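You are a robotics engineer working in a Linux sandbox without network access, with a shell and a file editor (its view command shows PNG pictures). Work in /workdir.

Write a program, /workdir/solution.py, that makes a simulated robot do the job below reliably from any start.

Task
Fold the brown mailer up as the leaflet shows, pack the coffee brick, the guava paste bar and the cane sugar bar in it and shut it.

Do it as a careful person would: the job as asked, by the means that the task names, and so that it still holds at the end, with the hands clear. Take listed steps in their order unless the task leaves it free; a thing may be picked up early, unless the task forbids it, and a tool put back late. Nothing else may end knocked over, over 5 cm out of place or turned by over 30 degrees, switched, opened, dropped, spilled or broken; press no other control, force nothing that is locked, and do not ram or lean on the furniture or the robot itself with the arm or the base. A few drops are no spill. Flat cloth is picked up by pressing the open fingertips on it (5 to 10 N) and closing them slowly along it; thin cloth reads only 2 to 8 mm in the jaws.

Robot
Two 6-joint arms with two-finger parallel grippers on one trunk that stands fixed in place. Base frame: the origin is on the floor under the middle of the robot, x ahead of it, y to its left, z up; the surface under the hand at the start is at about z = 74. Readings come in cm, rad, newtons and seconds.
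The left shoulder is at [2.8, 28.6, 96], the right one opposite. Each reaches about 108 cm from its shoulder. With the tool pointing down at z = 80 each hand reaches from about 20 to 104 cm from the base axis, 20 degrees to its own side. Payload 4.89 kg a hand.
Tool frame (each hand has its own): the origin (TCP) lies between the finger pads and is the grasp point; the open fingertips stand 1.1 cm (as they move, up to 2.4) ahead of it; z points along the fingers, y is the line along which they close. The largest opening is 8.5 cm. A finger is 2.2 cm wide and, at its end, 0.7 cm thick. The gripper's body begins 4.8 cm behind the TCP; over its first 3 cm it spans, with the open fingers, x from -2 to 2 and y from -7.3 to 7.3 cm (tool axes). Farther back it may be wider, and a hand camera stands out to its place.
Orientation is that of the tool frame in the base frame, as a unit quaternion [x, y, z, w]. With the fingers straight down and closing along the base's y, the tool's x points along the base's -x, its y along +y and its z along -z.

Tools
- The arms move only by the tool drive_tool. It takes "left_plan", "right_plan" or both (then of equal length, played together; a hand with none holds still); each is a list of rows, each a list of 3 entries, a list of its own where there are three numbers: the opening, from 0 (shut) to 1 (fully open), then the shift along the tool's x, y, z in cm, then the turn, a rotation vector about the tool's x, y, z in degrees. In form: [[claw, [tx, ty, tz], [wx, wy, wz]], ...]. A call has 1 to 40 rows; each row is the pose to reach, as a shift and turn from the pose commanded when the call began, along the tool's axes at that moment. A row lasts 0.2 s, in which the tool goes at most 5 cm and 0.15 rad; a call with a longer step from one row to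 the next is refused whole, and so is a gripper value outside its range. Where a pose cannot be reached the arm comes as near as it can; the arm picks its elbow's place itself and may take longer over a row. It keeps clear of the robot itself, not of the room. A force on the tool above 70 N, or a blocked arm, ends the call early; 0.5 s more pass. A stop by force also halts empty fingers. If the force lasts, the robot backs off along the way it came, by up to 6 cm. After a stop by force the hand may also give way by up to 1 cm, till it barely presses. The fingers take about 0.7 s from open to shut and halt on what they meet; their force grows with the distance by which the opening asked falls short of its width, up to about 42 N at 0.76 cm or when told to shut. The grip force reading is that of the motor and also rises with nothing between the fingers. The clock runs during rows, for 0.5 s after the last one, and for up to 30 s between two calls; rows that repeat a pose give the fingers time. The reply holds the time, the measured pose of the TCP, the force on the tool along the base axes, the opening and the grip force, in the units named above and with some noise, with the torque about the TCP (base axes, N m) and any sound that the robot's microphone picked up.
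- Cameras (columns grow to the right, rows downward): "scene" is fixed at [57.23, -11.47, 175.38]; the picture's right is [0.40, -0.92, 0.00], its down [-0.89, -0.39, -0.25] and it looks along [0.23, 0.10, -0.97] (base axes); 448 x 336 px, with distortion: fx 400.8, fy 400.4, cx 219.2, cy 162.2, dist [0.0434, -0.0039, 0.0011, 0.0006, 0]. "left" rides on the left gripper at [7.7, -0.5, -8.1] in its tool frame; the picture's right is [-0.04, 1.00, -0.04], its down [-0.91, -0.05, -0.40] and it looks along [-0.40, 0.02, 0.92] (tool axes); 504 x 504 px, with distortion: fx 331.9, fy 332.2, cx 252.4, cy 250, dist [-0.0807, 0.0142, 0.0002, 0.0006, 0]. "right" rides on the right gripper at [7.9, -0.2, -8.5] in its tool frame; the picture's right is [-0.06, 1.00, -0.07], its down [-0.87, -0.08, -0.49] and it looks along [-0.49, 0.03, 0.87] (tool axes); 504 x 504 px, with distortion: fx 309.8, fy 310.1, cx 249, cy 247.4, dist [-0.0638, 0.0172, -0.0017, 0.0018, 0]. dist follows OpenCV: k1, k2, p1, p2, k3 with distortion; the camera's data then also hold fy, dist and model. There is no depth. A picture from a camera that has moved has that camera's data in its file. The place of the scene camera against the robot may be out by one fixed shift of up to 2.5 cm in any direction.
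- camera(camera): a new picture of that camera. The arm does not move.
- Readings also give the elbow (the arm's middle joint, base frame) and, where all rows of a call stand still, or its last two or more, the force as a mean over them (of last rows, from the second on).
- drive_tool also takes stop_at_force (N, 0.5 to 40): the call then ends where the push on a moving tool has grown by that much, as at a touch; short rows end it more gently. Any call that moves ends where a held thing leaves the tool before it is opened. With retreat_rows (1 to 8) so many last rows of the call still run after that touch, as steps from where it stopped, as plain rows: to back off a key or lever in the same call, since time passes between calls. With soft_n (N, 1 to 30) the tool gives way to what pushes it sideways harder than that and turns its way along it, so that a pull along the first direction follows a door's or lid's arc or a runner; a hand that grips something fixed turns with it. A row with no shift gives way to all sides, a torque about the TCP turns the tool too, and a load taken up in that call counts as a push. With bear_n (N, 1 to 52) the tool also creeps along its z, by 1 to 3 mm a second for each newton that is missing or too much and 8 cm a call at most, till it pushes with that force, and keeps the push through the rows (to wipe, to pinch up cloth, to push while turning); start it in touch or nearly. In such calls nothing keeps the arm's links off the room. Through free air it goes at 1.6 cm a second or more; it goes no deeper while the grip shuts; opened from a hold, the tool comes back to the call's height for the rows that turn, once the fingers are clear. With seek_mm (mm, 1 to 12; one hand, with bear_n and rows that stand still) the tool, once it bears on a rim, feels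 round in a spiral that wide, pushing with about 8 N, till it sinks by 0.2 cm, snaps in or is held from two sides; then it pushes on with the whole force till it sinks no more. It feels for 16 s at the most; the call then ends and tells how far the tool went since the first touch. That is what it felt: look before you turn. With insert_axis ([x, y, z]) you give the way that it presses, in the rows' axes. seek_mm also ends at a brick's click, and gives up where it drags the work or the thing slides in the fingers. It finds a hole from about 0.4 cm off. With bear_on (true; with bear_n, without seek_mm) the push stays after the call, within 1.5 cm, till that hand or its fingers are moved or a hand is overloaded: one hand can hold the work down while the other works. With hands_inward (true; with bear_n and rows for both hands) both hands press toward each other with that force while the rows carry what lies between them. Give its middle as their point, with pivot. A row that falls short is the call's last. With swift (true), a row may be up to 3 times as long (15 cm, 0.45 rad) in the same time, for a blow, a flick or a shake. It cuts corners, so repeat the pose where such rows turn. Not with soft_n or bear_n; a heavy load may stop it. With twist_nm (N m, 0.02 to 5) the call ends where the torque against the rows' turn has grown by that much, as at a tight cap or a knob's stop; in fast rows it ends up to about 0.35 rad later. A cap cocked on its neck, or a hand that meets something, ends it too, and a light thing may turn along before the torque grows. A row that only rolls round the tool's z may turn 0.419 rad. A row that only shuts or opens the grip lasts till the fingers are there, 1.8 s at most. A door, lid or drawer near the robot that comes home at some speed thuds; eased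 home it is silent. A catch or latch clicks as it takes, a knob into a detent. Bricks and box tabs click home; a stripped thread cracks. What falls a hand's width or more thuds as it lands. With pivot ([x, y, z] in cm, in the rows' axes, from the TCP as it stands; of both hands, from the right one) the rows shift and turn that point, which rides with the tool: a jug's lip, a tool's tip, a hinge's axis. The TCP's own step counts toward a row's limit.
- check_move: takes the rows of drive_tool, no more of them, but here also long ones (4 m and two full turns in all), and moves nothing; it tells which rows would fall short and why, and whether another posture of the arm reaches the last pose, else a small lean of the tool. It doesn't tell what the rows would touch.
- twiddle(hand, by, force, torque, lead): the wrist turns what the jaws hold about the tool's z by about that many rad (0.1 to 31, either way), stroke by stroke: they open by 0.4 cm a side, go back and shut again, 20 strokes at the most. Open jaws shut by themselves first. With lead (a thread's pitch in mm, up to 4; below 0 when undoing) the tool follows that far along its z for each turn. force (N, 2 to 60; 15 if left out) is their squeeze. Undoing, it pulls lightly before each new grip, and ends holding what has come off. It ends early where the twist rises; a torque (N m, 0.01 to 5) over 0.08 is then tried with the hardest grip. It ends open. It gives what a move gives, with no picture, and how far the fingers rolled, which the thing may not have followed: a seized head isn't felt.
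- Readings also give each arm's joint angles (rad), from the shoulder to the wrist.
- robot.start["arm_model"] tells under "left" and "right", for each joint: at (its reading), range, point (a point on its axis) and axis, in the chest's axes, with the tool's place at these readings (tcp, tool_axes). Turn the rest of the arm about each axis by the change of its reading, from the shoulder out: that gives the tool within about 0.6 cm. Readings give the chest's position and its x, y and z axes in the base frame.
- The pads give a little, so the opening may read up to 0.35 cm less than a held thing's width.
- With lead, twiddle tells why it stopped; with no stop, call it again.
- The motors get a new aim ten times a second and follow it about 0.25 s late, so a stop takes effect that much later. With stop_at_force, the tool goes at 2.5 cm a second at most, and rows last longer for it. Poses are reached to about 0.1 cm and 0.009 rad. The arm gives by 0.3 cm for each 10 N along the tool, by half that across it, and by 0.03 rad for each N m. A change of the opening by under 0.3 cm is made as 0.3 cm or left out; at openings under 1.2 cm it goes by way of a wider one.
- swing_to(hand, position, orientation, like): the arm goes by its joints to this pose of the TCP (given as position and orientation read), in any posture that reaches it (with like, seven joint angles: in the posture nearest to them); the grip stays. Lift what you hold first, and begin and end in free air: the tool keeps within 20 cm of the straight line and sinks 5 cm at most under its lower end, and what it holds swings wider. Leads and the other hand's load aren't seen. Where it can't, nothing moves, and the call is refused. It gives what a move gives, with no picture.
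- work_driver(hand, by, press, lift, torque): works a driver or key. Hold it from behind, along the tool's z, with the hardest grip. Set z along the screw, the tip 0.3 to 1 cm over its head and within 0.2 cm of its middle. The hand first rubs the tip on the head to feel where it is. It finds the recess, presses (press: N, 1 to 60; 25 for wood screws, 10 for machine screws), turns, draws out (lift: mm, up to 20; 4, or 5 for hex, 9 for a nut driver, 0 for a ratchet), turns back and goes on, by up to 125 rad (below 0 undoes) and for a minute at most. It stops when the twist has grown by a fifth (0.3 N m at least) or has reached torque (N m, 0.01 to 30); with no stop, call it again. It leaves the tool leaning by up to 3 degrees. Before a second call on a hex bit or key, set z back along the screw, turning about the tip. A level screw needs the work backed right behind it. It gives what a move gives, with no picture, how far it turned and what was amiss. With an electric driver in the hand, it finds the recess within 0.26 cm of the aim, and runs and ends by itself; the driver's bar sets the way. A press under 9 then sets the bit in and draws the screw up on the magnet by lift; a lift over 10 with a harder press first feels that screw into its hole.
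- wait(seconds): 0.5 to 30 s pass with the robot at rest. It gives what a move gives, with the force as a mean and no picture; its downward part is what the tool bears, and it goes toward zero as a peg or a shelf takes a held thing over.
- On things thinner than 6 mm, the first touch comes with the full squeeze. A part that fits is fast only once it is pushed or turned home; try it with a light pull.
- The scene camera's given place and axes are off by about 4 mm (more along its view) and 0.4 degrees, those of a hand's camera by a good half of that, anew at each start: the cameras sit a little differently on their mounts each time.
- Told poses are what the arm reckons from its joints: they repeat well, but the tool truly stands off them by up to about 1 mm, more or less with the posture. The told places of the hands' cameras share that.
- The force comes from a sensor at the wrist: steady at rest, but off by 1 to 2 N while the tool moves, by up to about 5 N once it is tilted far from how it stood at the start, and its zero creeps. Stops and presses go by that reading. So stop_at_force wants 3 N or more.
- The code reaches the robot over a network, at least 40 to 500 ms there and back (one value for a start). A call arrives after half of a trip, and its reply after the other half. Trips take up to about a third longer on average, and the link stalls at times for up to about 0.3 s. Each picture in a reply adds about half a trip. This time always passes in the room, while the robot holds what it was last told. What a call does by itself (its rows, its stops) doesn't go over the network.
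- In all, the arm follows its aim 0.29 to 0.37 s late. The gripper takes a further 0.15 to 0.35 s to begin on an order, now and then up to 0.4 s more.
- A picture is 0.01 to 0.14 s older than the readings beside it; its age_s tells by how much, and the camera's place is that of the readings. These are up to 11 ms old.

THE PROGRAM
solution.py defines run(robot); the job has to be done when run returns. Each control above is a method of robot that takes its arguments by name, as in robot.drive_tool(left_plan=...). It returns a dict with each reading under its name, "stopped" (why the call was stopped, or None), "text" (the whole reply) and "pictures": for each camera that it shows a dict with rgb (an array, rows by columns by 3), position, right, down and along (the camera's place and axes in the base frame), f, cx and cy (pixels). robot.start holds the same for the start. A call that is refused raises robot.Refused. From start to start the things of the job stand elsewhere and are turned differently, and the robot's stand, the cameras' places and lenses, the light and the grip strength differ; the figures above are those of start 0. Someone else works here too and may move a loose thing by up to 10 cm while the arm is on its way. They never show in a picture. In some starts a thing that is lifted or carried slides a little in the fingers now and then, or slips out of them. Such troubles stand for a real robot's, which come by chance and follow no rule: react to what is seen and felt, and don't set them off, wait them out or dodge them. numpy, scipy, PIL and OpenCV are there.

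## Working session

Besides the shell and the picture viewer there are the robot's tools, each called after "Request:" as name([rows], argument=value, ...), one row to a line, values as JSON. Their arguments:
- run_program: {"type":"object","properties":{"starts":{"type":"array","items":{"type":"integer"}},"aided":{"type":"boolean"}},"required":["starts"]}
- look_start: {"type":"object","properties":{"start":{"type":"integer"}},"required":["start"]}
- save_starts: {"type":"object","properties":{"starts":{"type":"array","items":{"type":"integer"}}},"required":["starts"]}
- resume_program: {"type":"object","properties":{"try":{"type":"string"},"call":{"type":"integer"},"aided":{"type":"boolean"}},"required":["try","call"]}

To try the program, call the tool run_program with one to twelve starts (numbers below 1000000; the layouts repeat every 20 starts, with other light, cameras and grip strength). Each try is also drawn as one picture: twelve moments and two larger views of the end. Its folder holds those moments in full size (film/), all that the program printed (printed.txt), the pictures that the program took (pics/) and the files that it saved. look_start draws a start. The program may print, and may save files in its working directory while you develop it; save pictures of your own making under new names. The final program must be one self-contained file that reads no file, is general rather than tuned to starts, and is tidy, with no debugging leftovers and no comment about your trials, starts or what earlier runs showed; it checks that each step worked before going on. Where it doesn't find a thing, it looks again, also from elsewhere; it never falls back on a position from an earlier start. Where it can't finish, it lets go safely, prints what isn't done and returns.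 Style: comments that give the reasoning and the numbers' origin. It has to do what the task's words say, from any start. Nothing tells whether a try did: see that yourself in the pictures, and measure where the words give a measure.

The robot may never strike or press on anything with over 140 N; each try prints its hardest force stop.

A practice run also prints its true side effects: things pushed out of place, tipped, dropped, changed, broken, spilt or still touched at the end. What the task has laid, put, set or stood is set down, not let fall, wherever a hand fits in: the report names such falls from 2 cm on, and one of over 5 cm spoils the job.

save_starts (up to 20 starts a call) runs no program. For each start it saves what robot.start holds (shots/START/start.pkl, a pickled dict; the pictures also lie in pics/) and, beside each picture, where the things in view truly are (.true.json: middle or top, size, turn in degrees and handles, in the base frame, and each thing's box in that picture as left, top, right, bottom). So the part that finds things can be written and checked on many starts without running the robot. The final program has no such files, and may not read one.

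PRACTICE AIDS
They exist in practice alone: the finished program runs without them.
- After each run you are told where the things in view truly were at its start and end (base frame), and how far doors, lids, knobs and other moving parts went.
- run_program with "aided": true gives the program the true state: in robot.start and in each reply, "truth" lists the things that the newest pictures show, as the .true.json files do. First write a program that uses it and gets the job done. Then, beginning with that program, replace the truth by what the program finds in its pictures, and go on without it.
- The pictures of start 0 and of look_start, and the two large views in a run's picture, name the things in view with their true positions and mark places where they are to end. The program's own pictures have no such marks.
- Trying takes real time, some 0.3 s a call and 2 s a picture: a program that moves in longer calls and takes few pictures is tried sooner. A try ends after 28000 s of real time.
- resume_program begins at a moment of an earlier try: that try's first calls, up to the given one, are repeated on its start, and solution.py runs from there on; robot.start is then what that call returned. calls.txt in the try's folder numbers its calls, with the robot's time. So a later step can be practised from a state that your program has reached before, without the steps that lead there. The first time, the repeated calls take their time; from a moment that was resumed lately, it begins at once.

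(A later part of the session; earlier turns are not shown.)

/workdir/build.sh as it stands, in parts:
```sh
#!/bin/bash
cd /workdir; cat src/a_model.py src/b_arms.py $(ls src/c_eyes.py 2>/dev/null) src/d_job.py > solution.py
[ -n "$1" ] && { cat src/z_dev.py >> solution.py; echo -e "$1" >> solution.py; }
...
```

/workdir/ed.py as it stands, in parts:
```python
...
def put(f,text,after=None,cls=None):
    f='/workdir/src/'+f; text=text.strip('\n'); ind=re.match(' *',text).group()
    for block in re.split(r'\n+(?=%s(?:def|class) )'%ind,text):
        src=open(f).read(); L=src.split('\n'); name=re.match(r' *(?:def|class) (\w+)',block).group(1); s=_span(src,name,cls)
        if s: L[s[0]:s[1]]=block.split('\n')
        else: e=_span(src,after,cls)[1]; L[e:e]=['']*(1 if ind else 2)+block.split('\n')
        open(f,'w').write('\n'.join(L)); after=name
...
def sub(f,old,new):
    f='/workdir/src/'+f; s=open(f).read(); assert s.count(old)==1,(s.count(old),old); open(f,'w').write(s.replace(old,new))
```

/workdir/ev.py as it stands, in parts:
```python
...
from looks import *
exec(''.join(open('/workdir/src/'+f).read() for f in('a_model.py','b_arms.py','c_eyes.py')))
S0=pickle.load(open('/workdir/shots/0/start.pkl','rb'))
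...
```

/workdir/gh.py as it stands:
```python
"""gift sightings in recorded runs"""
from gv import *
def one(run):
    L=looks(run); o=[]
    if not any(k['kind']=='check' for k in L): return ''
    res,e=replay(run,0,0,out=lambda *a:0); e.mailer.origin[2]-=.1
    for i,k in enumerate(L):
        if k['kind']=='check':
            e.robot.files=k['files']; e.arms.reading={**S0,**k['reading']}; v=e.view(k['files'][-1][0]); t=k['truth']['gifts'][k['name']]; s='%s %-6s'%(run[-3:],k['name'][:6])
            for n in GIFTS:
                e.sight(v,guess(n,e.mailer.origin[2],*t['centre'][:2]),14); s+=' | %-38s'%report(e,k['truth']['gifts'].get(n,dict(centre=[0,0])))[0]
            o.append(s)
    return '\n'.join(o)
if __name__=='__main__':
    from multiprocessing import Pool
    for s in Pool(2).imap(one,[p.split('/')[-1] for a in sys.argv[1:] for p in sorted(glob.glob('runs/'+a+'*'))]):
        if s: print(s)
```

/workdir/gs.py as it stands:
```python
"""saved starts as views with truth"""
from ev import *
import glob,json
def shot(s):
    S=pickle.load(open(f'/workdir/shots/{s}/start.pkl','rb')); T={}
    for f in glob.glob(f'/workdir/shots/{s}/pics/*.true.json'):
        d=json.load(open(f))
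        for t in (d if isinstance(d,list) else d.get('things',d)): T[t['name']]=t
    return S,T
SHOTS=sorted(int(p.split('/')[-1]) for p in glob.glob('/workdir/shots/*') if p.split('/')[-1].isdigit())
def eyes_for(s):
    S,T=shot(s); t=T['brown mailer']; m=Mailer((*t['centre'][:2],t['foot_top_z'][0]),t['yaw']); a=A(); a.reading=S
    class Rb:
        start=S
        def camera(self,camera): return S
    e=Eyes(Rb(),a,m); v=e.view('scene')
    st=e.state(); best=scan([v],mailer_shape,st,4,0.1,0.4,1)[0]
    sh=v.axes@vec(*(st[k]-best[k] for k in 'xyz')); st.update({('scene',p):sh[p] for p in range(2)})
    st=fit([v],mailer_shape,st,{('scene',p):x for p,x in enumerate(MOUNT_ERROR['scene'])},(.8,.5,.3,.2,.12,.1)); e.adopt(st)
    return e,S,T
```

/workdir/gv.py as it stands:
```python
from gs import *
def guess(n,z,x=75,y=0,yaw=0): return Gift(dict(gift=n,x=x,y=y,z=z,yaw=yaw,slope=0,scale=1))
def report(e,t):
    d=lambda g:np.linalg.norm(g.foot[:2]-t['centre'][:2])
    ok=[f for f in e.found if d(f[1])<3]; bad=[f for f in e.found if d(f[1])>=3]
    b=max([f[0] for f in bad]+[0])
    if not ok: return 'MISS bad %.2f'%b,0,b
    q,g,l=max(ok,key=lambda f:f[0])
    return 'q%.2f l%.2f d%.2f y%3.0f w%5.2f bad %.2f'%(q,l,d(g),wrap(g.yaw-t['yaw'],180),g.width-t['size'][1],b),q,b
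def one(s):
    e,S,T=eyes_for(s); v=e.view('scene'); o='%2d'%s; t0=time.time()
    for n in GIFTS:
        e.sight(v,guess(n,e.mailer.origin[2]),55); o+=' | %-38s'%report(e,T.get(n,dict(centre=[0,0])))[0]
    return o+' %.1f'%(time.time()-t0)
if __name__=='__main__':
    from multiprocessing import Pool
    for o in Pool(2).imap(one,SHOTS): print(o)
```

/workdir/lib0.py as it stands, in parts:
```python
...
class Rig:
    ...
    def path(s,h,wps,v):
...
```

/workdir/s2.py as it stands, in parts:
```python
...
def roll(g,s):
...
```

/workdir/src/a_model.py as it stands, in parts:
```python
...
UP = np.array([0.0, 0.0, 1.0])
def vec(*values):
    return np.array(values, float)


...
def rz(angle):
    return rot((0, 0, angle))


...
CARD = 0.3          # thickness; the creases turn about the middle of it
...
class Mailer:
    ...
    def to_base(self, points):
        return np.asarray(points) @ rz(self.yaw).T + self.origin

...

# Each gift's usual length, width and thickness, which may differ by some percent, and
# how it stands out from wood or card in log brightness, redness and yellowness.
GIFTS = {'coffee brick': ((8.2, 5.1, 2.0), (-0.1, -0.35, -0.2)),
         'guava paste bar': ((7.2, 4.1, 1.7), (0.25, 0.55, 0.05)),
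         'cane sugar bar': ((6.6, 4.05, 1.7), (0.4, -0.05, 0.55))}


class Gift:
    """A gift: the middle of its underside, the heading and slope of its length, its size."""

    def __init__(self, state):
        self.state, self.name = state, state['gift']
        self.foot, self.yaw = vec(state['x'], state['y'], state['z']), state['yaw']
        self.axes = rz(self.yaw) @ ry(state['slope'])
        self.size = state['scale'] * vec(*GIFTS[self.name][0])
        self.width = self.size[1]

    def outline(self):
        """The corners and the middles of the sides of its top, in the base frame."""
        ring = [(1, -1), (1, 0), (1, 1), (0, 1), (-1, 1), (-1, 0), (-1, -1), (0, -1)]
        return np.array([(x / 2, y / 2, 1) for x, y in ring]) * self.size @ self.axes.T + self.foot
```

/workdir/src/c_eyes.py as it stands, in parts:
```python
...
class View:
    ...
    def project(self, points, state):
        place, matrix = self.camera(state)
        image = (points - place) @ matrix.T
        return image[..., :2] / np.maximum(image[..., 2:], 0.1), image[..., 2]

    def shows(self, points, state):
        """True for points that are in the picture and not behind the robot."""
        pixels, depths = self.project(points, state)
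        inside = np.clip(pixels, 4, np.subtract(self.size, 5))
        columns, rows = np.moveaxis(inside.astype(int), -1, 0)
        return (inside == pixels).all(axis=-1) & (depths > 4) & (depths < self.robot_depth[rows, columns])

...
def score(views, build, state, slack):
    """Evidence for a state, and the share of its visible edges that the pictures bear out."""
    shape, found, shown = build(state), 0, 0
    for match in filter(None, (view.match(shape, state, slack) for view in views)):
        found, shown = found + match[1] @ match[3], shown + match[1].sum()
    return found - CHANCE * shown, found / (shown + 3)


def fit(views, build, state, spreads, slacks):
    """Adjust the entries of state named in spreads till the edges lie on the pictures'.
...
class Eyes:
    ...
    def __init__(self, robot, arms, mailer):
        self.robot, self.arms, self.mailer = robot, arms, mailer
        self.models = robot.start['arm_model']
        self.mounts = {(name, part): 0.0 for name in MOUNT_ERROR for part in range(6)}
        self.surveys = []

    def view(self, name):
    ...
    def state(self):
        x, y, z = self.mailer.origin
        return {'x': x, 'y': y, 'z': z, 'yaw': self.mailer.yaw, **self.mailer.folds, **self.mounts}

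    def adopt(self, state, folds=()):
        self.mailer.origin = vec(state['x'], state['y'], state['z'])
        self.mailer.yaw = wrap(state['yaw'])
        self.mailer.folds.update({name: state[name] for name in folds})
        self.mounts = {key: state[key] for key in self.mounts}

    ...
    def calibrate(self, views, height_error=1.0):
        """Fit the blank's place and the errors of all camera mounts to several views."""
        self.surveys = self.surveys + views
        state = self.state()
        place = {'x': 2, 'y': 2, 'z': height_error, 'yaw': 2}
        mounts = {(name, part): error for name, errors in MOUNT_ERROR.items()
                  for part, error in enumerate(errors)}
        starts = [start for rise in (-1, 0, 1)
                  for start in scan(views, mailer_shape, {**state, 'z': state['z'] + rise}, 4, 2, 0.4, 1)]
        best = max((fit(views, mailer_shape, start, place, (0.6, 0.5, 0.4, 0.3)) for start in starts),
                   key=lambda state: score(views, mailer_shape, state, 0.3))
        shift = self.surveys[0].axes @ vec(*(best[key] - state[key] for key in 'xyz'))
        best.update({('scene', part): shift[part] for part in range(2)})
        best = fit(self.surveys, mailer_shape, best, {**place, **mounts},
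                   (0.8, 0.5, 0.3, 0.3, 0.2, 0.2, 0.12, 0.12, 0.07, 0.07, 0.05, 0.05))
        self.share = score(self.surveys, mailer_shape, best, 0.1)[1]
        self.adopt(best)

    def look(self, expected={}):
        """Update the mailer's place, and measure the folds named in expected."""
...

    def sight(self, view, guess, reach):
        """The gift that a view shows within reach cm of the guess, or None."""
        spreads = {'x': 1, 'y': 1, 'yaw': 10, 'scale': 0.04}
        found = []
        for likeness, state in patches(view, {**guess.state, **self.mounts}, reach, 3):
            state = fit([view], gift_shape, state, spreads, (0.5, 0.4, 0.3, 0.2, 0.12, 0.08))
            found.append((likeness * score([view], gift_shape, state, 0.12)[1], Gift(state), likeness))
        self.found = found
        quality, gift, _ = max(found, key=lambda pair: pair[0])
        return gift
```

```bash
cd /workdir && python - <<'E'
from ed import *
put('c_eyes.py','''
def patches(view, state, reach, card):
    """Printed oblongs of the gift's size and hue within reach cm; card is the card's hue.

    Gives the best few, each as its likeness (0 to 1) and the gift's state.
    """
    gift, step = Gift(state), max(0.25, reach / 110)
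    hue, (length, width) = vec(*GIFTS[gift.name][1]), gift.size[:2] / step
    band = int(1.2 / step) | 1
    line = np.arange(-reach - 6, reach + 6, step)
    grid = np.stack([*np.meshgrid(line, line), np.zeros((len(line),) * 2)], axis=-1)
    found = []
    for yaw in gift.yaw + np.arange(-84, 90, 12):
        feet = grid @ rz(yaw).T + gift.foot
        tops = feet + gift.size[2] * UP
        shown = np.float32(view.shows(tops, state))[..., None]
        colours = cv2.remap(view.colour, np.float32(view.project(tops, state)[0]), None, cv2.INTER_LINEAR)

        def mean(layers, columns, rows):
            sums = cv2.blur(np.dstack([layers * shown, shown]), (int(columns) | 1, int(rows) | 1),
                            borderType=cv2.BORDER_CONSTANT)
            return sums[..., :3] / (sums[..., 3:] + 1e-6), np.minimum(2 * sums[..., 3], 1)

        inside, whole = mean(colours, 0.9 * length, 0.9 * width)
        # Glare and shade change the strength of a hue by some 30 percent.
        misfit = (((inside[..., 1:] - card - hue) / (0.07 + 0.3 * abs(hue))) ** 2).sum(axis=-1)
        lettering = abs(mean(colours ** 2, 0.75 * length, 0.75 * width)[0]
                        - mean(colours, 0.75 * length, 0.75 * width)[0] ** 2)[..., 0]
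        likeness = whole * np.exp(-misfit / 2) * np.minimum(lettering / 0.1 ** 2, 1)
        for axis, extent, (beside, seen) in ((1, length, mean(colours, band, width)),
                                             (0, width, mean(colours, length, band))):
            for side in (1, -1):
                offset = side * round((extent + band) / 2 + 0.2 / step)
                contrast = (inside - np.roll(beside, offset, axis)) ** 2 @ vec(0.1, 1, 1)
                # A side that is hidden still counts a little.
                likeness *= np.sqrt(0.15 + 0.85 * np.roll(seen, offset, axis) * contrast / (contrast + 0.2 ** 2))
        for _ in range(2):
            best = np.unravel_index(likeness.argmax(), likeness.shape)
            found.append((likeness[best], {**state, 'x': feet[best][0], 'y': feet[best][1], 'yaw': yaw}))
            cv2.circle(likeness, (int(best[1]), int(best[0])), int(length), 0, -1)
    return sorted(found, key=lambda patch: -patch[0])[:8]
''')
s=open('src/a_model.py').read()
i=s.index("# Each gift's usual"); j=s.index('class Gift')
s=s[:i]+'''# Each gift's usual length, width and thickness, which may differ by some percent, and
# its log redness and yellowness less the card's, which no camera's colour cast changes.
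GIFTS = {'coffee brick': ((8.2, 5.1, 2.0), (-0.27, -0.24)),
         'guava paste bar': ((7.2, 4.1, 1.7), (0.64, 0.07)),
         'cane sugar bar': ((6.6, 4.05, 1.7), (0.06, 0.62))}


'''+s[j:]
open('src/a_model.py','w').write(s)
sub('c_eyes.py',"reach, 3):","reach, self.card[view.name]):")
put('c_eyes.py','''
    def learn_card(self, views):
        """Note the hue that each camera gives the flat card."""
        points = self.mailer.to_base([(x, y, CARD) for x in range(-7, 8) for y in range(-9, 21)])
        for view in views:
            columns, rows = view.project(points[view.shows(points, self.mounts)], self.mounts)[0].astype(int).T
            if len(rows) > 20:
                self.card[view.name] = np.median(view.colour[rows, columns, 1:], axis=0)
''',after='adopt',cls='Eyes')
sub('c_eyes.py',"        self.surveys = []\n","        self.surveys, self.card = [], {}\n")
sub('c_eyes.py',"        self.adopt(best)\n","        self.adopt(best)\n        self.learn_card(self.surveys)\n")
E
sed -i 's/e.adopt(st)$/e.adopt(st); e.learn_card([v])/' gs.py
python gv.py; python gh.py 039 04
```

```text
 0 | q0.46 l0.69 d0.13 y  0 w-0.07 bad 0.07 | q0.36 l0.49 d0.08 y  0 w-0.06 bad 0.00 | q0.30 l0.44 d0.15 y -1 w 0.09 bad 0.00 1.0
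 1 | q0.32 l0.63 d0.30 y  0 w 0.10 bad 0.12 | q0.16 l0.28 d0.19 y -3 w-0.01 bad 0.00 | q0.27 l0.56 d0.21 y  3 w 0.08 bad 0.00 0.9
 2 | MISS bad 0.14                          | q0.26 l0.58 d0.31 y  3 w 0.27 bad 0.00 | q0.32 l0.53 d0.18 y  1 w 0.17 bad 0.00 0.9
 3 | MISS bad 0.14                          | q0.07 l0.17 d0.82 y  1 w 0.32 bad 0.00 | q0.36 l0.64 d0.28 y  1 w 0.21 bad 0.00 1.0
 4 | MISS bad 0.15                          | q0.22 l0.41 d0.07 y -1 w 0.11 bad 0.17 | q0.33 l0.58 d0.17 y -2 w 0.06 bad 0.00 0.9
 5 | MISS bad 0.12                          | q0.25 l0.51 d0.24 y  4 w 0.15 bad 0.00 | q0.34 l0.68 d0.26 y -1 w 0.18 bad 0.00 0.9
 6 | MISS bad 0.11                          | MISS bad 0.01                          | q0.03 l0.13 d0.92 y 52 w-0.09 bad 0.03 0.9
 7 | MISS bad 0.12                          | MISS bad 0.02                          | q0.33 l0.60 d0.18 y  4 w 0.08 bad 0.00 0.9
 8 | MISS bad 0.14                          | q0.20 l0.42 d0.48 y  1 w 0.11 bad 0.00 | MISS bad 0.01                          0.9
 9 | q0.27 l0.46 d0.21 y  0 w-0.13 bad 0.10 | q0.49 l0.70 d0.13 y -0 w 0.12 bad 0.00 | q0.49 l0.74 d0.12 y -0 w 0.14 bad 0.00 0.9
10 | MISS bad 0.16                          | MISS bad 0.04                          | q0.45 l0.73 d0.10 y -1 w 0.06 bad 0.00 0.9
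11 | q0.19 l0.33 d0.18 y  0 w-0.14 bad 0.11 | q0.19 l0.68 d1.63 y -3 w-0.09 bad 0.00 | q0.19 l0.44 d0.87 y  1 w-0.25 bad 0.00 1.0
12 | MISS bad 0.12                          | q0.27 l0.56 d0.69 y -1 w-0.22 bad 0.00 | q0.01 l0.05 d2.17 y 68 w-0.07 bad 0.02 1.0
13 | MISS bad 0.16                          | MISS bad 0.14                          | q0.37 l0.67 d0.19 y -3 w-0.06 bad 0.00 1.0
14 | q0.40 l0.78 d0.63 y  2 w 0.29 bad 0.13 | q0.28 l0.70 d0.04 y  6 w-0.15 bad 0.00 | q0.33 l0.53 d0.21 y  0 w-0.02 bad 0.15 0.9
15 | q0.39 l0.61 d0.26 y -1 w-0.07 bad 0.10 | q0.42 l0.70 d0.20 y -0 w 0.03 bad 0.00 | q0.24 l0.68 d2.87 y -4 w 0.08 bad 0.23 1.0
16 | MISS bad 0.19                          | q0.52 l0.74 d0.22 y  0 w 0.18 bad 0.00 | q0.44 l0.75 d0.24 y  1 w-0.02 bad 0.00 0.9
17 | q0.44 l0.74 d0.16 y -0 w-0.08 bad 0.10 | q0.48 l0.73 d0.21 y  0 w-0.04 bad 0.00 | q0.28 l0.48 d0.19 y  2 w-0.07 bad 0.00 1.0
18 | q0.31 l0.69 d0.49 y -2 w 0.12 bad 0.15 | q0.43 l0.78 d0.21 y  0 w 0.01 bad 0.00 | q0.41 l0.79 d0.18 y -1 w-0.03 bad 0.00 0.9
19 | q0.47 l0.73 d0.26 y  0 w-0.12 bad 0.27 | q0.18 l0.39 d0.28 y -6 w 0.16 bad 0.00 | q0.49 l0.78 d0.24 y  1 w 0.09 bad 0.00 0.9
20 | q0.40 l0.60 d0.16 y  0 w-0.10 bad 0.10 | q0.53 l0.74 d0.10 y  0 w-0.01 bad 0.00 | q0.54 l0.87 d0.19 y -0 w 0.11 bad 0.00 0.9
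21 | q0.17 l0.44 d0.43 y -0 w 0.10 bad 0.10 | q0.41 l0.79 d0.15 y -0 w-0.00 bad 0.00 | q0.33 l0.71 d0.16 y  0 w 0.07 bad 0.00 0.9
22 | MISS bad 0.11                          | q0.16 l0.51 d1.16 y-18 w 0.36 bad 0.00 | q0.45 l0.85 d0.22 y  2 w 0.20 bad 0.00 0.9
23 | MISS bad 0.11                          | q0.42 l0.76 d0.38 y  0 w 0.17 bad 0.00 | q0.39 l0.63 d0.23 y  0 w 0.15 bad 0.00 0.9
27 | q0.45 l0.70 d0.02 y -1 w-0.07 bad 0.19 | MISS bad 0.02                          | q0.19 l0.39 d0.49 y  1 w-0.00 bad 0.00 0.9
29 | MISS bad 0.15                          | q0.35 l0.65 d0.08 y -0 w 0.01 bad 0.00 | q0.30 l0.60 d0.22 y  2 w 0.17 bad 0.00 1.0
33 | MISS bad 0.10                          | q0.22 l0.44 d0.54 y  0 w-0.19 bad 0.00 | q0.34 l0.70 d0.37 y -6 w-0.05 bad 0.00 0.9
38 | MISS bad 0.07                          | q0.38 l0.62 d0.24 y -1 w-0.03 bad 0.00 | q0.36 l0.65 d0.25 y -0 w-0.04 bad 0.00 1.0
39 | MISS bad 0.11                          | q0.37 l0.53 d0.09 y -1 w 0.17 bad 0.00 | q0.38 l0.69 d0.22 y  1 w 0.12 bad 0.00 1.0
40 | MISS bad 0.14                          | q0.06 l0.20 d1.52 y  0 w-0.18 bad 0.03 | q0.23 l0.62 d1.82 y  4 w 0.08 bad 0.19 1.0
49 | MISS bad 0.12                          | q0.46 l0.71 d0.11 y -0 w 0.07 bad 0.00 | q0.25 l0.54 d0.24 y -1 w 0.21 bad 0.00 1.0
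53 | MISS bad 0.17                          | q0.23 l0.64 d1.23 y 13 w-0.23 bad 0.10 | q0.21 l0.50 d0.47 y -8 w-0.08 bad 0.00 0.9
58 | q0.41 l0.68 d0.34 y -1 w 0.03 bad 0.13 | q0.47 l0.76 d0.18 y  0 w 0.01 bad 0.00 | q0.31 l0.54 d0.23 y -1 w-0.06 bad 0.00 0.9
59 | MISS bad 0.14                          | q0.52 l0.81 d0.06 y  0 w 0.07 bad 0.00 | q0.53 l0.87 d0.12 y  1 w 0.06 bad 0.00 1.0
100 coffee | q0.61 l0.77 d0.01 y  1 w-0.13 bad 0.00 | MISS bad 0.00                          | q0.11 l0.15 d0.05 y -0 w-0.05 bad 0.00
100 guava  | MISS bad 0.00                          | q0.39 l0.72 d0.27 y  5 w-0.17 bad 0.00 | MISS bad 0.01                         
100 cane s | MISS bad 0.00                          | MISS bad 0.00                          | q0.40 l0.50 d0.08 y -1 w-0.02 bad 0.00
104 coffee | q0.59 l0.76 d0.03 y -0 w-0.15 bad 0.20 | MISS bad 0.03                          | MISS bad 0.03                         
104 guava  | MISS bad 0.01                          | q0.34 l0.57 d0.64 y -0 w 0.06 bad 0.00 | q0.05 l0.23 d1.93 y-90 w 0.06 bad 0.00
104 cane s | MISS bad 0.08                          | MISS bad 0.01                          | q0.53 l0.66 d0.05 y  1 w-0.04 bad 0.00
106 coffee | q0.66 l0.83 d0.11 y -0 w-0.20 bad 0.00 | MISS bad 0.00                          | MISS bad 0.05                         
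106 guava  | MISS bad 0.00                          | q0.61 l0.77 d0.04 y -0 w-0.03 bad 0.00 | q0.07 l0.14 d0.43 y  6 w-0.05 bad 0.00
106 cane s | q0.00 l0.01 d1.28 y-33 w 0.08 bad 0.00 | MISS bad 0.00                          | q0.30 l0.38 d0.08 y -0 w-0.08 bad 0.00
107 coffee | q0.33 l0.78 d0.08 y -5 w 0.05 bad 0.00 | MISS bad 0.01                          | MISS bad 0.01                         
107 guava  | MISS bad 0.00                          | q0.14 l0.33 d1.65 y -0 w-0.19 bad 0.00 | MISS bad 0.00                         
107 cane s | MISS bad 0.01                          | MISS bad 0.01                          | q0.60 l0.77 d0.01 y -0 w-0.07 bad 0.00
111 coffee | q0.50 l0.63 d0.10 y  1 w-0.21 bad 0.12 | MISS bad 0.00                          | MISS bad 0.01                         
111 guava  | MISS bad 0.10                          | q0.62 l0.81 d0.19 y  0 w-0.13 bad 0.00 | MISS bad 0.05                         
111 cane s | MISS bad 0.04                          | MISS bad 0.06                          | q0.43 l0.56 d0.03 y -0 w-0.04 bad 0.00
119 coffee | q0.49 l0.65 d0.16 y  1 w-0.25 bad 0.00 | MISS bad 0.00                          | q0.50 l0.63 d0.14 y  0 w 0.03 bad 0.00
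119 guava  | q0.01 l0.04 d2.75 y-88 w-0.35 bad 0.01 | q0.44 l0.68 d0.29 y -0 w 0.13 bad 0.00 | MISS bad 0.01                         
119 cane s | MISS bad 0.05                          | MISS bad 0.02                          | q0.50 l0.63 d0.22 y  1 w 0.04 bad 0.00
```

```bash
cd /workdir && cat > /tmp/g3.py <<'E'
import sys; sys.path.insert(0,'/workdir')
from gv import *
ims=[]
for s in map(int,sys.argv[2:]):
    e,S,T=eyes_for(s); v=e.view('scene'); n=list(GIFTS)[int(sys.argv[1])]; e.sight(v,guess(n,e.mailer.origin[2]),55)
    im=np.clip((np.exp(v.colour@np.linalg.inv(OPPONENTS).T)-12)*1.2,0,255).astype(np.uint8)[...,::-1].copy(); im[v.robot_depth<900]//=2
    for q,g,l in e.found[::-1]:
        p=v.project(g.outline(),e.mounts)[0].astype(np.int32); cv2.polylines(im,[p],True,(0,255,255),1)
    cv2.putText(im,'%d '%s+' '.join('%.2f'%f[2] for f in e.found[:8]),(3,14),0,.45,(255,255,255),1); ims.append(im)
cv2.imwrite('v/a.png',np.vstack([np.hstack(ims[i:i+3]) for i in range(0,len(ims),3)]))
E
python /tmp/g3.py 0 2 3 4 5 16 39
```

```text
(no output)
```

View /workdir/v/a.png

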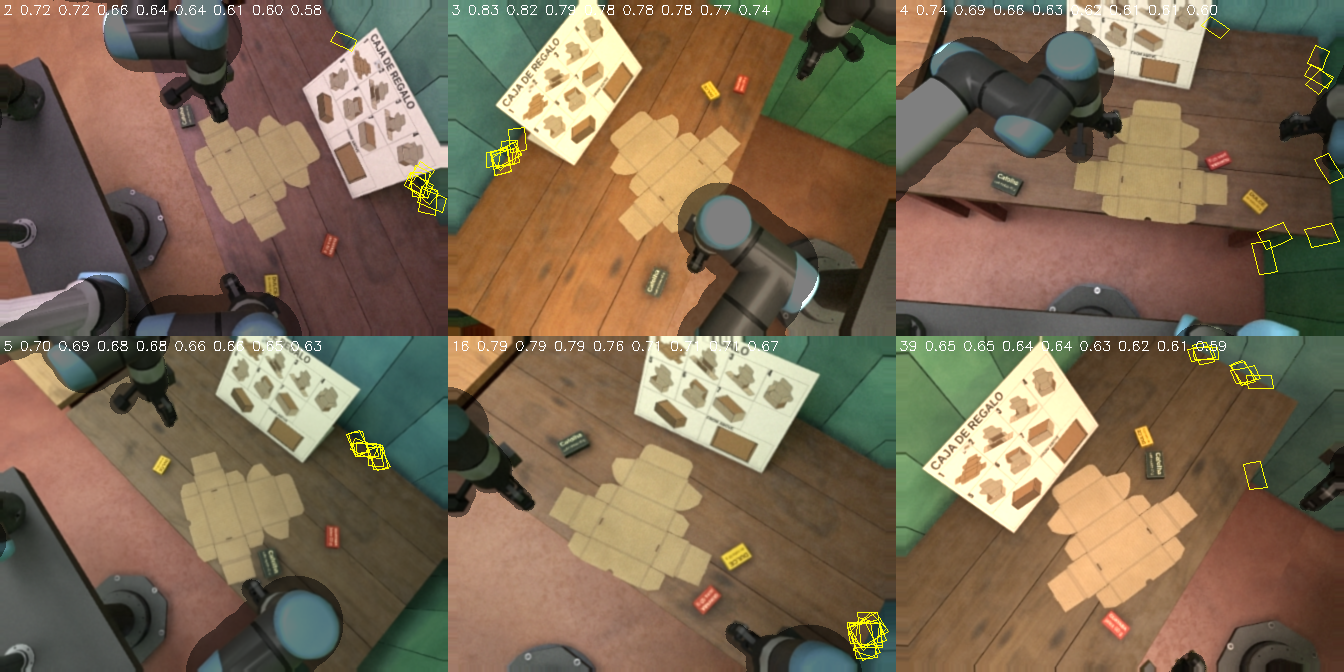

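```bash
cd /workdir && python - <<'E'
from ed import *
put('c_eyes.py','''
def patches(view, state, reach, card):
    """Oblongs within reach cm that have the gift's size and, unlike all four sides, its hue.

    Gives the best few, each as its likeness (0 to 1) and the gift's state.
    """
    gift, step = Gift(state), max(0.25, reach / 110)
    hue, (length, width) = vec(*GIFTS[gift.name][1]), gift.size[:2] / step
    band = int(1.2 / step) | 1
    line = np.arange(-reach - 6, reach + 6, step)
    grid = np.stack([*np.meshgrid(line, line), np.zeros((len(line),) * 2)], axis=-1)
    found = []
    for yaw in gift.yaw + np.arange(-90, 90, 10):
        feet = grid @ rz(yaw).T + gift.foot
        tops = feet + gift.size[2] * UP
        layers = cv2.remap(view.colour, np.float32(view.project(tops, state)[0]), None, cv2.INTER_LINEAR)
        layers[..., 0] = 1
        layers[~view.shows(tops, state)] = 0

        def mean(columns, rows):
            """The mean hue in a window round each place, and whether enough of it shows."""
            sums = cv2.blur(layers, (int(columns) | 1, int(rows) | 1), borderType=cv2.BORDER_CONSTANT)
            return sums[..., 1:] / (sums[..., :1] + 1e-6) - card, np.clip(2 * sums[..., 0], 0, 1)

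        inside, likeness = mean(0.95 * length, 0.95 * width)
        # Glare and shade change the strength of a hue by some 30 percent.
        likeness *= np.exp(-(((inside - hue) / (0.08 + 0.3 * abs(hue))) ** 2).sum(axis=-1) / 2)
        for axis, extent, (beside, seen) in ((1, length, mean(band, width)), (0, width, mean(length, band))):
            for side in (1, -1):
                offset = side * round((extent + band) / 2 + 0.2 / step)
                contrast = np.maximum((inside - np.roll(beside, offset, axis)) @ hue / (hue @ hue), 0) ** 2
                # A side that is hidden still counts a little.
                likeness *= np.sqrt(0.1 + 0.9 * np.roll(seen, offset, axis) * contrast / (contrast + 0.2))
        for _ in range(2):
            best = np.unravel_index(likeness.argmax(), likeness.shape)
            found.append((likeness[best], {**state, 'x': feet[best][0], 'y': feet[best][1], 'yaw': yaw}))
            cv2.circle(likeness, (int(best[1]), int(best[0])), int(length), 0, -1)
    return sorted(found, key=lambda patch: -patch[0])[:8]
''')
E
python gv.py; python gh.py 039 04
```

```text
 0 | q0.50 l0.75 d0.13 y  0 w-0.07 bad 0.00 | q0.19 l0.27 d0.09 y  1 w-0.06 bad 0.00 | q0.11 l0.17 d0.15 y -1 w 0.09 bad 0.00 0.9
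 1 | q0.35 l0.67 d0.33 y -0 w 0.12 bad 0.00 | q0.15 l0.24 d0.15 y -1 w-0.01 bad 0.00 | q0.19 l0.37 d0.20 y  1 w 0.08 bad 0.00 0.9
 2 | q0.16 l0.32 d0.05 y  0 w 0.16 bad 0.05 | q0.16 l0.35 d0.40 y  4 w 0.25 bad 0.00 | q0.22 l0.37 d0.19 y  2 w 0.17 bad 0.00 0.9
 3 | q0.41 l0.74 d0.25 y  0 w 0.06 bad 0.00 | q0.07 l0.14 d0.37 y -1 w 0.15 bad 0.00 | q0.24 l0.43 d0.34 y  2 w 0.22 bad 0.00 0.9
 4 | q0.37 l0.61 d0.20 y -1 w-0.04 bad 0.08 | q0.19 l0.36 d0.08 y -0 w 0.12 bad 0.00 | q0.27 l0.47 d0.17 y -2 w 0.06 bad 0.00 0.9
 5 | q0.17 l0.40 d0.39 y -1 w-0.44 bad 0.00 | q0.20 l0.44 d0.59 y  2 w 0.10 bad 0.00 | q0.25 l0.49 d0.23 y -1 w 0.17 bad 0.00 0.9
 6 | q0.17 l0.52 d0.75 y-16 w-0.03 bad 0.00 | MISS bad 0.01                          | q0.01 l0.06 d1.53 y 73 w-0.08 bad 0.02 0.9
 7 | q0.33 l0.59 d0.17 y -1 w 0.11 bad 0.11 | MISS bad 0.02                          | q0.23 l0.43 d0.16 y -0 w 0.08 bad 0.00 0.9
 8 | q0.38 l0.67 d0.32 y  1 w-0.33 bad 0.00 | q0.11 l0.23 d0.45 y  0 w 0.12 bad 0.00 | MISS bad 0.00                          0.9
 9 | q0.30 l0.51 d0.21 y  0 w-0.13 bad 0.00 | q0.36 l0.51 d0.13 y -0 w 0.12 bad 0.00 | q0.41 l0.61 d0.12 y  0 w 0.14 bad 0.00 0.9
10 | q0.25 l0.66 d0.72 y 12 w-0.04 bad 0.00 | q0.01 l0.05 d0.57 y  2 w-0.23 bad 0.00 | q0.33 l0.52 d0.11 y -1 w 0.07 bad 0.00 0.9
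11 | q0.15 l0.25 d0.18 y  0 w-0.13 bad 0.07 | q0.12 l0.35 d1.50 y-29 w-0.22 bad 0.00 | q0.14 l0.30 d0.74 y  3 w-0.23 bad 0.00 0.9
12 | q0.30 l0.67 d0.54 y  2 w 0.04 bad 0.00 | q0.14 l0.32 d0.61 y -8 w-0.17 bad 0.00 | q0.01 l0.03 d0.48 y  5 w-0.06 bad 0.00 0.8
13 | MISS bad 0.17                          | q0.07 l0.13 d0.17 y -1 w-0.02 bad 0.00 | q0.33 l0.56 d0.15 y -2 w-0.04 bad 0.00 0.9
14 | q0.42 l0.82 d0.64 y  1 w 0.28 bad 0.00 | q0.35 l0.52 d0.18 y  1 w-0.07 bad 0.00 | q0.12 l0.24 d0.08 y  0 w-0.18 bad 0.04 0.9
15 | q0.45 l0.69 d0.26 y -1 w-0.07 bad 0.00 | q0.35 l0.59 d0.20 y -1 w 0.00 bad 0.00 | q0.27 l0.43 d0.19 y -0 w 0.08 bad 0.00 0.9
16 | q0.44 l0.70 d0.21 y  1 w-0.07 bad 0.00 | q0.39 l0.55 d0.22 y  0 w 0.18 bad 0.00 | q0.35 l0.58 d0.24 y  1 w-0.02 bad 0.00 0.8
17 | q0.48 l0.78 d0.18 y -0 w-0.07 bad 0.00 | q0.34 l0.51 d0.20 y -0 w-0.05 bad 0.00 | q0.18 l0.30 d0.18 y  1 w-0.08 bad 0.00 0.9
18 | q0.31 l0.69 d0.49 y -2 w 0.12 bad 0.00 | q0.32 l0.58 d0.21 y -0 w 0.01 bad 0.00 | q0.35 l0.67 d0.20 y  0 w-0.03 bad 0.00 0.9
19 | q0.50 l0.76 d0.26 y  0 w-0.12 bad 0.00 | q0.14 l0.32 d0.28 y -6 w 0.16 bad 0.00 | q0.39 l0.60 d0.23 y  0 w 0.09 bad 0.00 0.8
20 | q0.41 l0.62 d0.15 y -0 w-0.10 bad 0.00 | q0.34 l0.47 d0.09 y  1 w-0.01 bad 0.00 | q0.46 l0.74 d0.22 y -1 w 0.13 bad 0.00 0.9
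21 | q0.21 l0.52 d0.23 y -0 w 0.10 bad 0.00 | q0.26 l0.64 d0.30 y -4 w-0.06 bad 0.00 | q0.23 l0.48 d0.21 y -2 w 0.06 bad 0.00 0.9
22 | q0.17 l0.34 d0.24 y -1 w 0.16 bad 0.07 | q0.17 l0.38 d0.62 y  0 w 0.34 bad 0.00 | q0.39 l0.72 d0.25 y  1 w 0.19 bad 0.00 0.9
23 | MISS bad 0.11                          | q0.32 l0.58 d0.39 y  0 w 0.16 bad 0.00 | q0.25 l0.41 d0.24 y  1 w 0.15 bad 0.00 0.9
27 | q0.24 l0.75 d0.42 y 12 w 0.21 bad 0.00 | MISS bad 0.01                          | q0.13 l0.27 d0.47 y  0 w-0.01 bad 0.00 0.9
29 | q0.22 l0.72 d0.64 y 14 w-0.23 bad 0.00 | q0.24 l0.51 d0.10 y  4 w 0.01 bad 0.00 | q0.20 l0.40 d0.22 y  2 w 0.16 bad 0.00 0.9
33 | MISS bad 0.05                          | q0.11 l0.22 d0.52 y  0 w-0.18 bad 0.00 | q0.31 l0.56 d0.18 y -1 w-0.02 bad 0.00 0.8
38 | MISS bad 0.08                          | q0.33 l0.53 d0.23 y -1 w-0.02 bad 0.00 | q0.23 l0.42 d0.27 y  1 w-0.03 bad 0.00 0.9
39 | q0.30 l0.52 d0.27 y -2 w-0.27 bad 0.00 | q0.29 l0.42 d0.09 y -0 w 0.17 bad 0.00 | q0.26 l0.47 d0.20 y  0 w 0.12 bad 0.00 0.8
40 | q0.31 l0.60 d0.26 y  1 w-0.13 bad 0.00 | q0.04 l0.13 d1.57 y  3 w-0.18 bad 0.03 | q0.14 l0.43 d0.67 y-15 w 0.02 bad 0.00 0.9
49 | q0.20 l0.38 d0.83 y  2 w-0.26 bad 0.00 | q0.37 l0.57 d0.11 y  0 w 0.07 bad 0.00 | q0.20 l0.39 d0.22 y -0 w 0.21 bad 0.00 0.9
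53 | MISS bad 0.08                          | q0.11 l0.44 d2.71 y 19 w-0.23 bad 0.07 | q0.16 l0.32 d0.15 y -1 w-0.06 bad 0.00 0.8
58 | q0.45 l0.74 d0.34 y -1 w 0.03 bad 0.00 | q0.35 l0.57 d0.18 y -0 w 0.01 bad 0.00 | q0.16 l0.28 d0.24 y  2 w-0.06 bad 0.00 0.8
59 | q0.38 l0.51 d0.20 y -0 w-0.21 bad 0.00 | q0.43 l0.64 d0.06 y -1 w 0.04 bad 0.00 | q0.49 l0.79 d0.13 y  1 w 0.06 bad 0.00 0.9
100 coffee | q0.65 l0.82 d0.02 y  0 w-0.14 bad 0.00 | MISS bad 0.00                          | q0.06 l0.08 d0.04 y -1 w-0.04 bad 0.00
100 guava  | MISS bad 0.00                          | q0.45 l0.56 d0.06 y -0 w-0.11 bad 0.00 | MISS bad 0.00                         
100 cane s | MISS bad 0.00                          | MISS bad 0.00                          | q0.24 l0.30 d0.08 y -1 w-0.02 bad 0.00
104 coffee | q0.63 l0.81 d0.03 y -0 w-0.15 bad 0.00 | MISS bad 0.01                          | MISS bad 0.01                         
104 guava  | MISS bad 0.01                          | q0.37 l0.47 d0.03 y -0 w 0.01 bad 0.00 | q0.03 l0.12 d1.88 y-88 w 0.06 bad 0.00
104 cane s | MISS bad 0.05                          | MISS bad 0.00                          | q0.28 l0.44 d0.08 y  0 w 0.03 bad 0.00
106 coffee | q0.69 l0.86 d0.11 y -0 w-0.20 bad 0.00 | MISS bad 0.00                          | MISS bad 0.01                         
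106 guava  | MISS bad 0.00                          | q0.50 l0.64 d0.05 y -0 w-0.02 bad 0.00 | q0.02 l0.07 d1.56 y-90 w-0.10 bad 0.00
106 cane s | q0.00 l0.01 d0.35 y-31 w-0.04 bad 0.00 | MISS bad 0.00                          | q0.15 l0.19 d0.08 y -0 w-0.08 bad 0.00
107 coffee | q0.36 l0.84 d0.34 y -2 w 0.16 bad 0.00 | MISS bad 0.00                          | MISS bad 0.00                         
107 guava  | MISS bad 0.00                          | q0.11 l0.14 d0.06 y  1 w-0.20 bad 0.00 | MISS bad 0.00                         
107 cane s | MISS bad 0.01                          | MISS bad 0.00                          | q0.48 l0.62 d0.01 y -0 w-0.06 bad 0.00
111 coffee | q0.47 l0.60 d0.10 y  1 w-0.21 bad 0.00 | MISS bad 0.00                          | MISS bad 0.00                         
111 guava  | MISS bad 0.08                          | q0.54 l0.69 d0.08 y  1 w-0.07 bad 0.00 | MISS bad 0.01                         
111 cane s | MISS bad 0.04                          | MISS bad 0.02                          | q0.30 l0.39 d0.03 y -0 w-0.04 bad 0.00
119 coffee | q0.54 l0.72 d0.16 y  1 w-0.25 bad 0.00 | MISS bad 0.00                          | q0.40 l0.51 d0.14 y  0 w 0.03 bad 0.00
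119 guava  | q0.01 l0.04 d2.72 y-88 w-0.35 bad 0.01 | q0.37 l0.57 d0.30 y  1 w 0.12 bad 0.00 | MISS bad 0.00                         
119 cane s | MISS bad 0.04                          | MISS bad 0.01                          | q0.42 l0.53 d0.22 y  1 w 0.04 bad 0.00
```

```bash
cd /workdir && python - <<'E'
from ed import *
put('c_eyes.py','''
def patches(view, state, reach, card):
    """Oblongs within reach cm that have the gift's size and, unlike all four sides, its colour.

    Gives the best few, each as its likeness (0 to 1) and the gift's state.
    """
    gift, step = Gift(state), max(0.2, reach / 110)
    colour, (length, width) = vec(*GIFTS[gift.name][1]), gift.size[:2] / step
    strength, band = np.linalg.norm(colour), int(1.2 / step) | 1
    line = np.arange(-reach - 6, reach + 6, step)
    grid = np.stack([*np.meshgrid(line, line), np.zeros((len(line),) * 2)], axis=-1)
    found = []
    for yaw in gift.yaw + np.arange(-90, 90, 10):
        feet = grid @ rz(yaw).T + gift.foot
        tops = feet + gift.size[2] * UP
        shown = np.float32(view.shows(tops, state))[..., None]
        colours = cv2.remap(view.colour, np.float32(view.project(tops, state)[0]), None, cv2.INTER_LINEAR)
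        layers = np.dstack([colours * shown, shown])

        def mean(columns, rows):
            """The mean colour in a window round each place, and whether enough of it shows."""
            sums = cv2.blur(layers, (int(columns) | 1, int(rows) | 1), borderType=cv2.BORDER_CONSTANT)
            return sums[..., :3] / (sums[..., 3:] + 1e-6), np.clip(2 * sums[..., 3], 0, 1)

        inside, likeness = mean(0.95 * length, 0.95 * width)
        # Glare and shade change the strength of a hue by some 30 percent.
        likeness *= np.exp(-((inside[..., 1:] - card - colour[1:]) ** 2).sum(axis=-1)
                           / (0.04 + 0.25 * strength) ** 2 / 2)
        for axis, extent, (beside, seen) in ((1, length, mean(band, width)), (0, width, mean(length, band))):
            for side in (1, -1):
                offset = side * round((extent + band) / 2 + 0.2 / step)
                contrast = np.maximum((inside - np.roll(beside, offset, axis)) @ colour / strength, 0) ** 2
                # A side that is hidden still counts a little.
                likeness *= np.sqrt(0.1 + 0.9 * np.roll(seen, offset, axis) * contrast / (contrast + 0.03))
        for _ in range(2):
            best = np.unravel_index(likeness.argmax(), likeness.shape)
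            found.append((likeness[best], {**state, 'x': feet[best][0], 'y': feet[best][1], 'yaw': yaw}))
            cv2.circle(likeness, (int(best[1]), int(best[0])), int(length), 0, -1)
    return sorted(found, key=lambda patch: -patch[0])[:6]
''')
put('c_eyes.py','''
    def sight(self, view, guess, reach):
        """The gift that a view shows within reach cm of the guess, or None."""
        spreads = {'x': 1, 'y': 1, 'yaw': 10, 'scale': 0.04}
        found = []
        for likeness, state in patches(view, {**guess.state, **self.mounts}, reach, self.card[view.name]):
            for scale in (0.94, 1.02):
                last = fit([view], gift_shape, {**state, 'scale': scale}, spreads, (0.5, 0.4, 0.3, 0.2, 0.12, 0.08))
                found.append((likeness * score([view], gift_shape, last, 0.12)[1], Gift(last), likeness))
        self.found = found
        quality, gift, _ = max(found, key=lambda pair: pair[0])
        return gift
''')
sub('a_model.py','(-0.27, -0.24)','(0, -0.27, -0.24)'); sub('a_model.py','(0.64, 0.07)','(0.25, 0.64, 0.07)'); sub('a_model.py','(0.06, 0.62)','(0.4, 0.06, 0.62)')
sub('a_model.py',"""# its log redness and yellowness less the card's, which no camera's colour cast changes.""","""# its log colour as differences, which no camera's colour cast changes: brightness less
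# the table's, redness and yellowness less the card's.""")
E
python gv.py | awk -F'|' '{print substr($1,1,3) substr($2,1,40) substr($3,1,24) substr($4,1,24)}'; python gh.py 039 04 | awk -F'|' '{i=(NR-1)%3+2; print $1 $i}'; grep -A14 "STEP.*pack coffee" runs/041_start107/log.txt; grep -c . runs/041_start107/calls.txt
```

```text
 0  q0.48 l0.70 d0.14 y  0 w-0.13 bad 0.00  q0.42 l0.57 d0.08 y -0  q0.43 l0.64 d0.16 y -0 
 1  q0.36 l0.64 d0.22 y -0 w-0.02 bad 0.00  q0.44 l0.70 d0.15 y  0  q0.30 l0.60 d0.21 y  1 
 2  q0.12 l0.24 d0.09 y  0 w 0.24 bad 0.04  q0.34 l0.71 d0.37 y  6  q0.30 l0.48 d0.23 y  2 
 3  q0.39 l0.69 d0.23 y  0 w-0.04 bad 0.00  q0.35 l0.60 d0.42 y -0  q0.41 l0.75 d0.35 y -0 
 4  q0.35 l0.56 d0.19 y -1 w-0.02 bad 0.09  q0.39 l0.71 d0.06 y -0  q0.40 l0.73 d0.16 y  0 
 5  q0.17 l0.37 d0.41 y -0 w-0.61 bad 0.00  q0.40 l0.81 d0.24 y -2  q0.37 l0.72 d0.16 y  0 
 6  q0.20 l0.40 d0.58 y -4 w-0.39 bad 0.00  MISS bad 0.01           q0.03 l0.09 d1.51 y 73 
 7  q0.29 l0.51 d0.17 y -1 w-0.03 bad 0.12  MISS bad 0.03           q0.42 l0.75 d0.14 y  0 
 8  q0.34 l0.61 d0.32 y  1 w-0.26 bad 0.00  q0.34 l0.62 d0.40 y  0  MISS bad 0.00          
 9  q0.28 l0.47 d0.20 y -0 w-0.10 bad 0.00  q0.54 l0.76 d0.13 y -1  q0.60 l0.89 d0.11 y  0 
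10  q0.31 l0.59 d0.21 y  1 w-0.29 bad 0.00  q0.02 l0.05 d0.48 y  1  q0.50 l0.82 d0.13 y -0 
11  q0.12 l0.20 d0.18 y  1 w-0.11 bad 0.06  q0.39 l0.73 d0.18 y  1  q0.21 l0.36 d0.19 y -0 
12  q0.30 l0.62 d0.30 y  0 w-0.20 bad 0.00  q0.36 l0.73 d0.76 y -2  q0.01 l0.03 d0.72 y 14 
13  MISS bad 0.17                           q0.29 l0.51 d0.15 y -0  q0.24 l0.77 d0.83 y 25 
14  q0.49 l0.78 d0.11 y  0 w-0.04 bad 0.00  q0.43 l0.74 d0.11 y  3  q0.52 l0.81 d0.22 y  1 
15  q0.42 l0.65 d0.25 y -1 w-0.05 bad 0.00  q0.52 l0.86 d0.19 y -0  q0.17 l0.65 d1.29 y 67 
16  q0.42 l0.68 d0.19 y  1 w-0.05 bad 0.00  q0.58 l0.83 d0.23 y  0  q0.52 l0.85 d0.24 y  1 
17  q0.45 l0.75 d0.18 y -0 w-0.04 bad 0.00  q0.57 l0.85 d0.20 y  1  q0.39 l0.66 d0.16 y  0 
18  q0.30 l0.65 d0.51 y -2 w 0.15 bad 0.00  q0.47 l0.83 d0.18 y -0  q0.45 l0.86 d0.18 y -0 
19  q0.47 l0.73 d0.25 y -0 w-0.10 bad 0.00  q0.48 l0.69 d0.14 y -1  q0.52 l0.81 d0.18 y  1 
20  q0.38 l0.58 d0.18 y -0 w-0.17 bad 0.00  q0.61 l0.82 d0.09 y -0  q0.58 l0.92 d0.25 y -0 
21  q0.22 l0.47 d0.24 y -0 w-0.06 bad 0.00  q0.44 l0.84 d0.18 y  1  q0.38 l0.80 d0.20 y -3 
22  q0.15 l0.29 d0.35 y  1 w-0.08 bad 0.05  q0.36 l0.79 d0.41 y  1  q0.48 l0.92 d0.37 y -2 
23  q0.06 l0.17 d2.50 y 77 w 0.53 bad 0.06  q0.47 l0.81 d0.37 y -1  q0.41 l0.66 d0.18 y -0 
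27  q0.50 l0.72 d0.05 y  1 w-0.13 bad 0.00  MISS bad 0.01           q0.17 l0.34 d0.48 y  0 
29  q0.24 l0.61 d0.71 y  6 w-0.66 bad 0.00  q0.41 l0.78 d0.09 y  0  q0.38 l0.76 d0.14 y  3 
33  MISS bad 0.04                           q0.37 l0.71 d0.50 y  0  q0.51 l0.88 d0.18 y -1 
38  MISS bad 0.06                           q0.52 l0.85 d0.23 y -1  q0.43 l0.78 d0.29 y  1 
39  q0.28 l0.47 d0.20 y -2 w-0.20 bad 0.00  q0.42 l0.60 d0.09 y -0  q0.44 l0.81 d0.21 y  0 
40  q0.29 l0.54 d0.51 y  1 w-0.42 bad 0.00  q0.07 l0.16 d0.75 y -2  q0.17 l0.65 d1.15 y-57 
49  q0.14 l0.35 d1.76 y  2 w-0.24 bad 0.00  q0.55 l0.85 d0.11 y  0  q0.28 l0.53 d0.18 y -0 
53  MISS bad 0.06                           q0.26 l0.76 d1.35 y 20  q0.41 l0.80 d0.17 y -1 
58  q0.43 l0.70 d0.32 y -1 w-0.10 bad 0.00  q0.52 l0.84 d0.18 y -0  q0.44 l0.76 d0.25 y  0 
59  q0.34 l0.46 d0.20 y -0 w-0.20 bad 0.00  q0.58 l0.84 d0.06 y -1  q0.55 l0.91 d0.09 y  1 
100 coffee  q0.60 l0.78 d0.05 y -0 w-0.16 bad 0.00 
100 guava   q0.60 l0.76 d0.06 y  1 w-0.12 bad 0.00 
100 cane s  q0.62 l0.78 d0.08 y -1 w-0.02 bad 0.00
104 coffee  q0.60 l0.77 d0.03 y -0 w-0.16 bad 0.00 
104 guava   q0.60 l0.78 d0.02 y -0 w 0.01 bad 0.00 
104 cane s  q0.65 l0.82 d0.05 y  1 w-0.04 bad 0.00
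106 coffee  q0.64 l0.81 d0.11 y -0 w-0.21 bad 0.00 
106 guava   q0.68 l0.87 d0.04 y -0 w-0.03 bad 0.00 
106 cane s  q0.39 l0.49 d0.08 y -0 w-0.08 bad 0.00
107 coffee  q0.64 l0.81 d0.04 y  0 w-0.10 bad 0.00 
107 guava   q0.44 l0.57 d0.09 y  1 w-0.17 bad 0.00 
107 cane s  q0.67 l0.86 d0.02 y -0 w-0.07 bad 0.00
111 coffee  q0.36 l0.46 d0.10 y  1 w-0.21 bad 0.00 
111 guava   q0.47 l0.83 d0.38 y  1 w-0.52 bad 0.00 
111 cane s  q0.59 l0.77 d0.03 y -0 w-0.04 bad 0.00
119 coffee  q0.50 l0.63 d0.12 y  0 w-0.22 bad 0.00 
119 guava   q0.64 l0.84 d0.02 y  1 w-0.03 bad 0.00 
119 cane s  q0.31 l0.72 d0.54 y  9 w-0.02 bad 0.00
STEP 259 pack coffee brick -1 t=518
  260 leave_front:2 l 3.47 -5.18 2.70 F-1 1 0 g2.20
  261 leave_front:3 l 22.01 1.55 15.11 F-3 1 2 g0.00
  262 stand_clear:9 l 54.62 -32.96 26.15 F0 0 0 g8.48 r 29.42 -31.58 26.00 F0 1 0 g8.53
 G coffee brick [34.32 20.38  1.02] -64.0 [7.7, 4.8, 2.1]
  264 pick:21 r 33.33 19.84 10.79 F-1 0 -1 g8.53
 G coffee brick [34.32 20.38  1.02] -64.0 [7.7, 4.8, 2.1]
  266 pick:24 r 34.35 20.31 2.85 F0 1 0 g7.04
  267 pick:25 r 34.33 20.30 0.40 F0 -1 0 g7.00
  268 pick:26 r 34.38 20.32 0.51 F0 0 -1 g4.80
  269 pick:27 r 34.40 20.30 2.95 F0 1 -1 g4.80
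  270 pack:12 r 25.03 -1.14 4.02 F0 0 0 g4.80
 L 273 pack:14 d 0.0 0.0 -0.0 yaw 0.1 tilt 0 outer+=90
  274 pack:15 r -3.48 0.32 3.75 F-1 0 0 g4.80
  275 pack:17 r -4.20 0.32 1.82 F0 -1 0 g4.80
378
```

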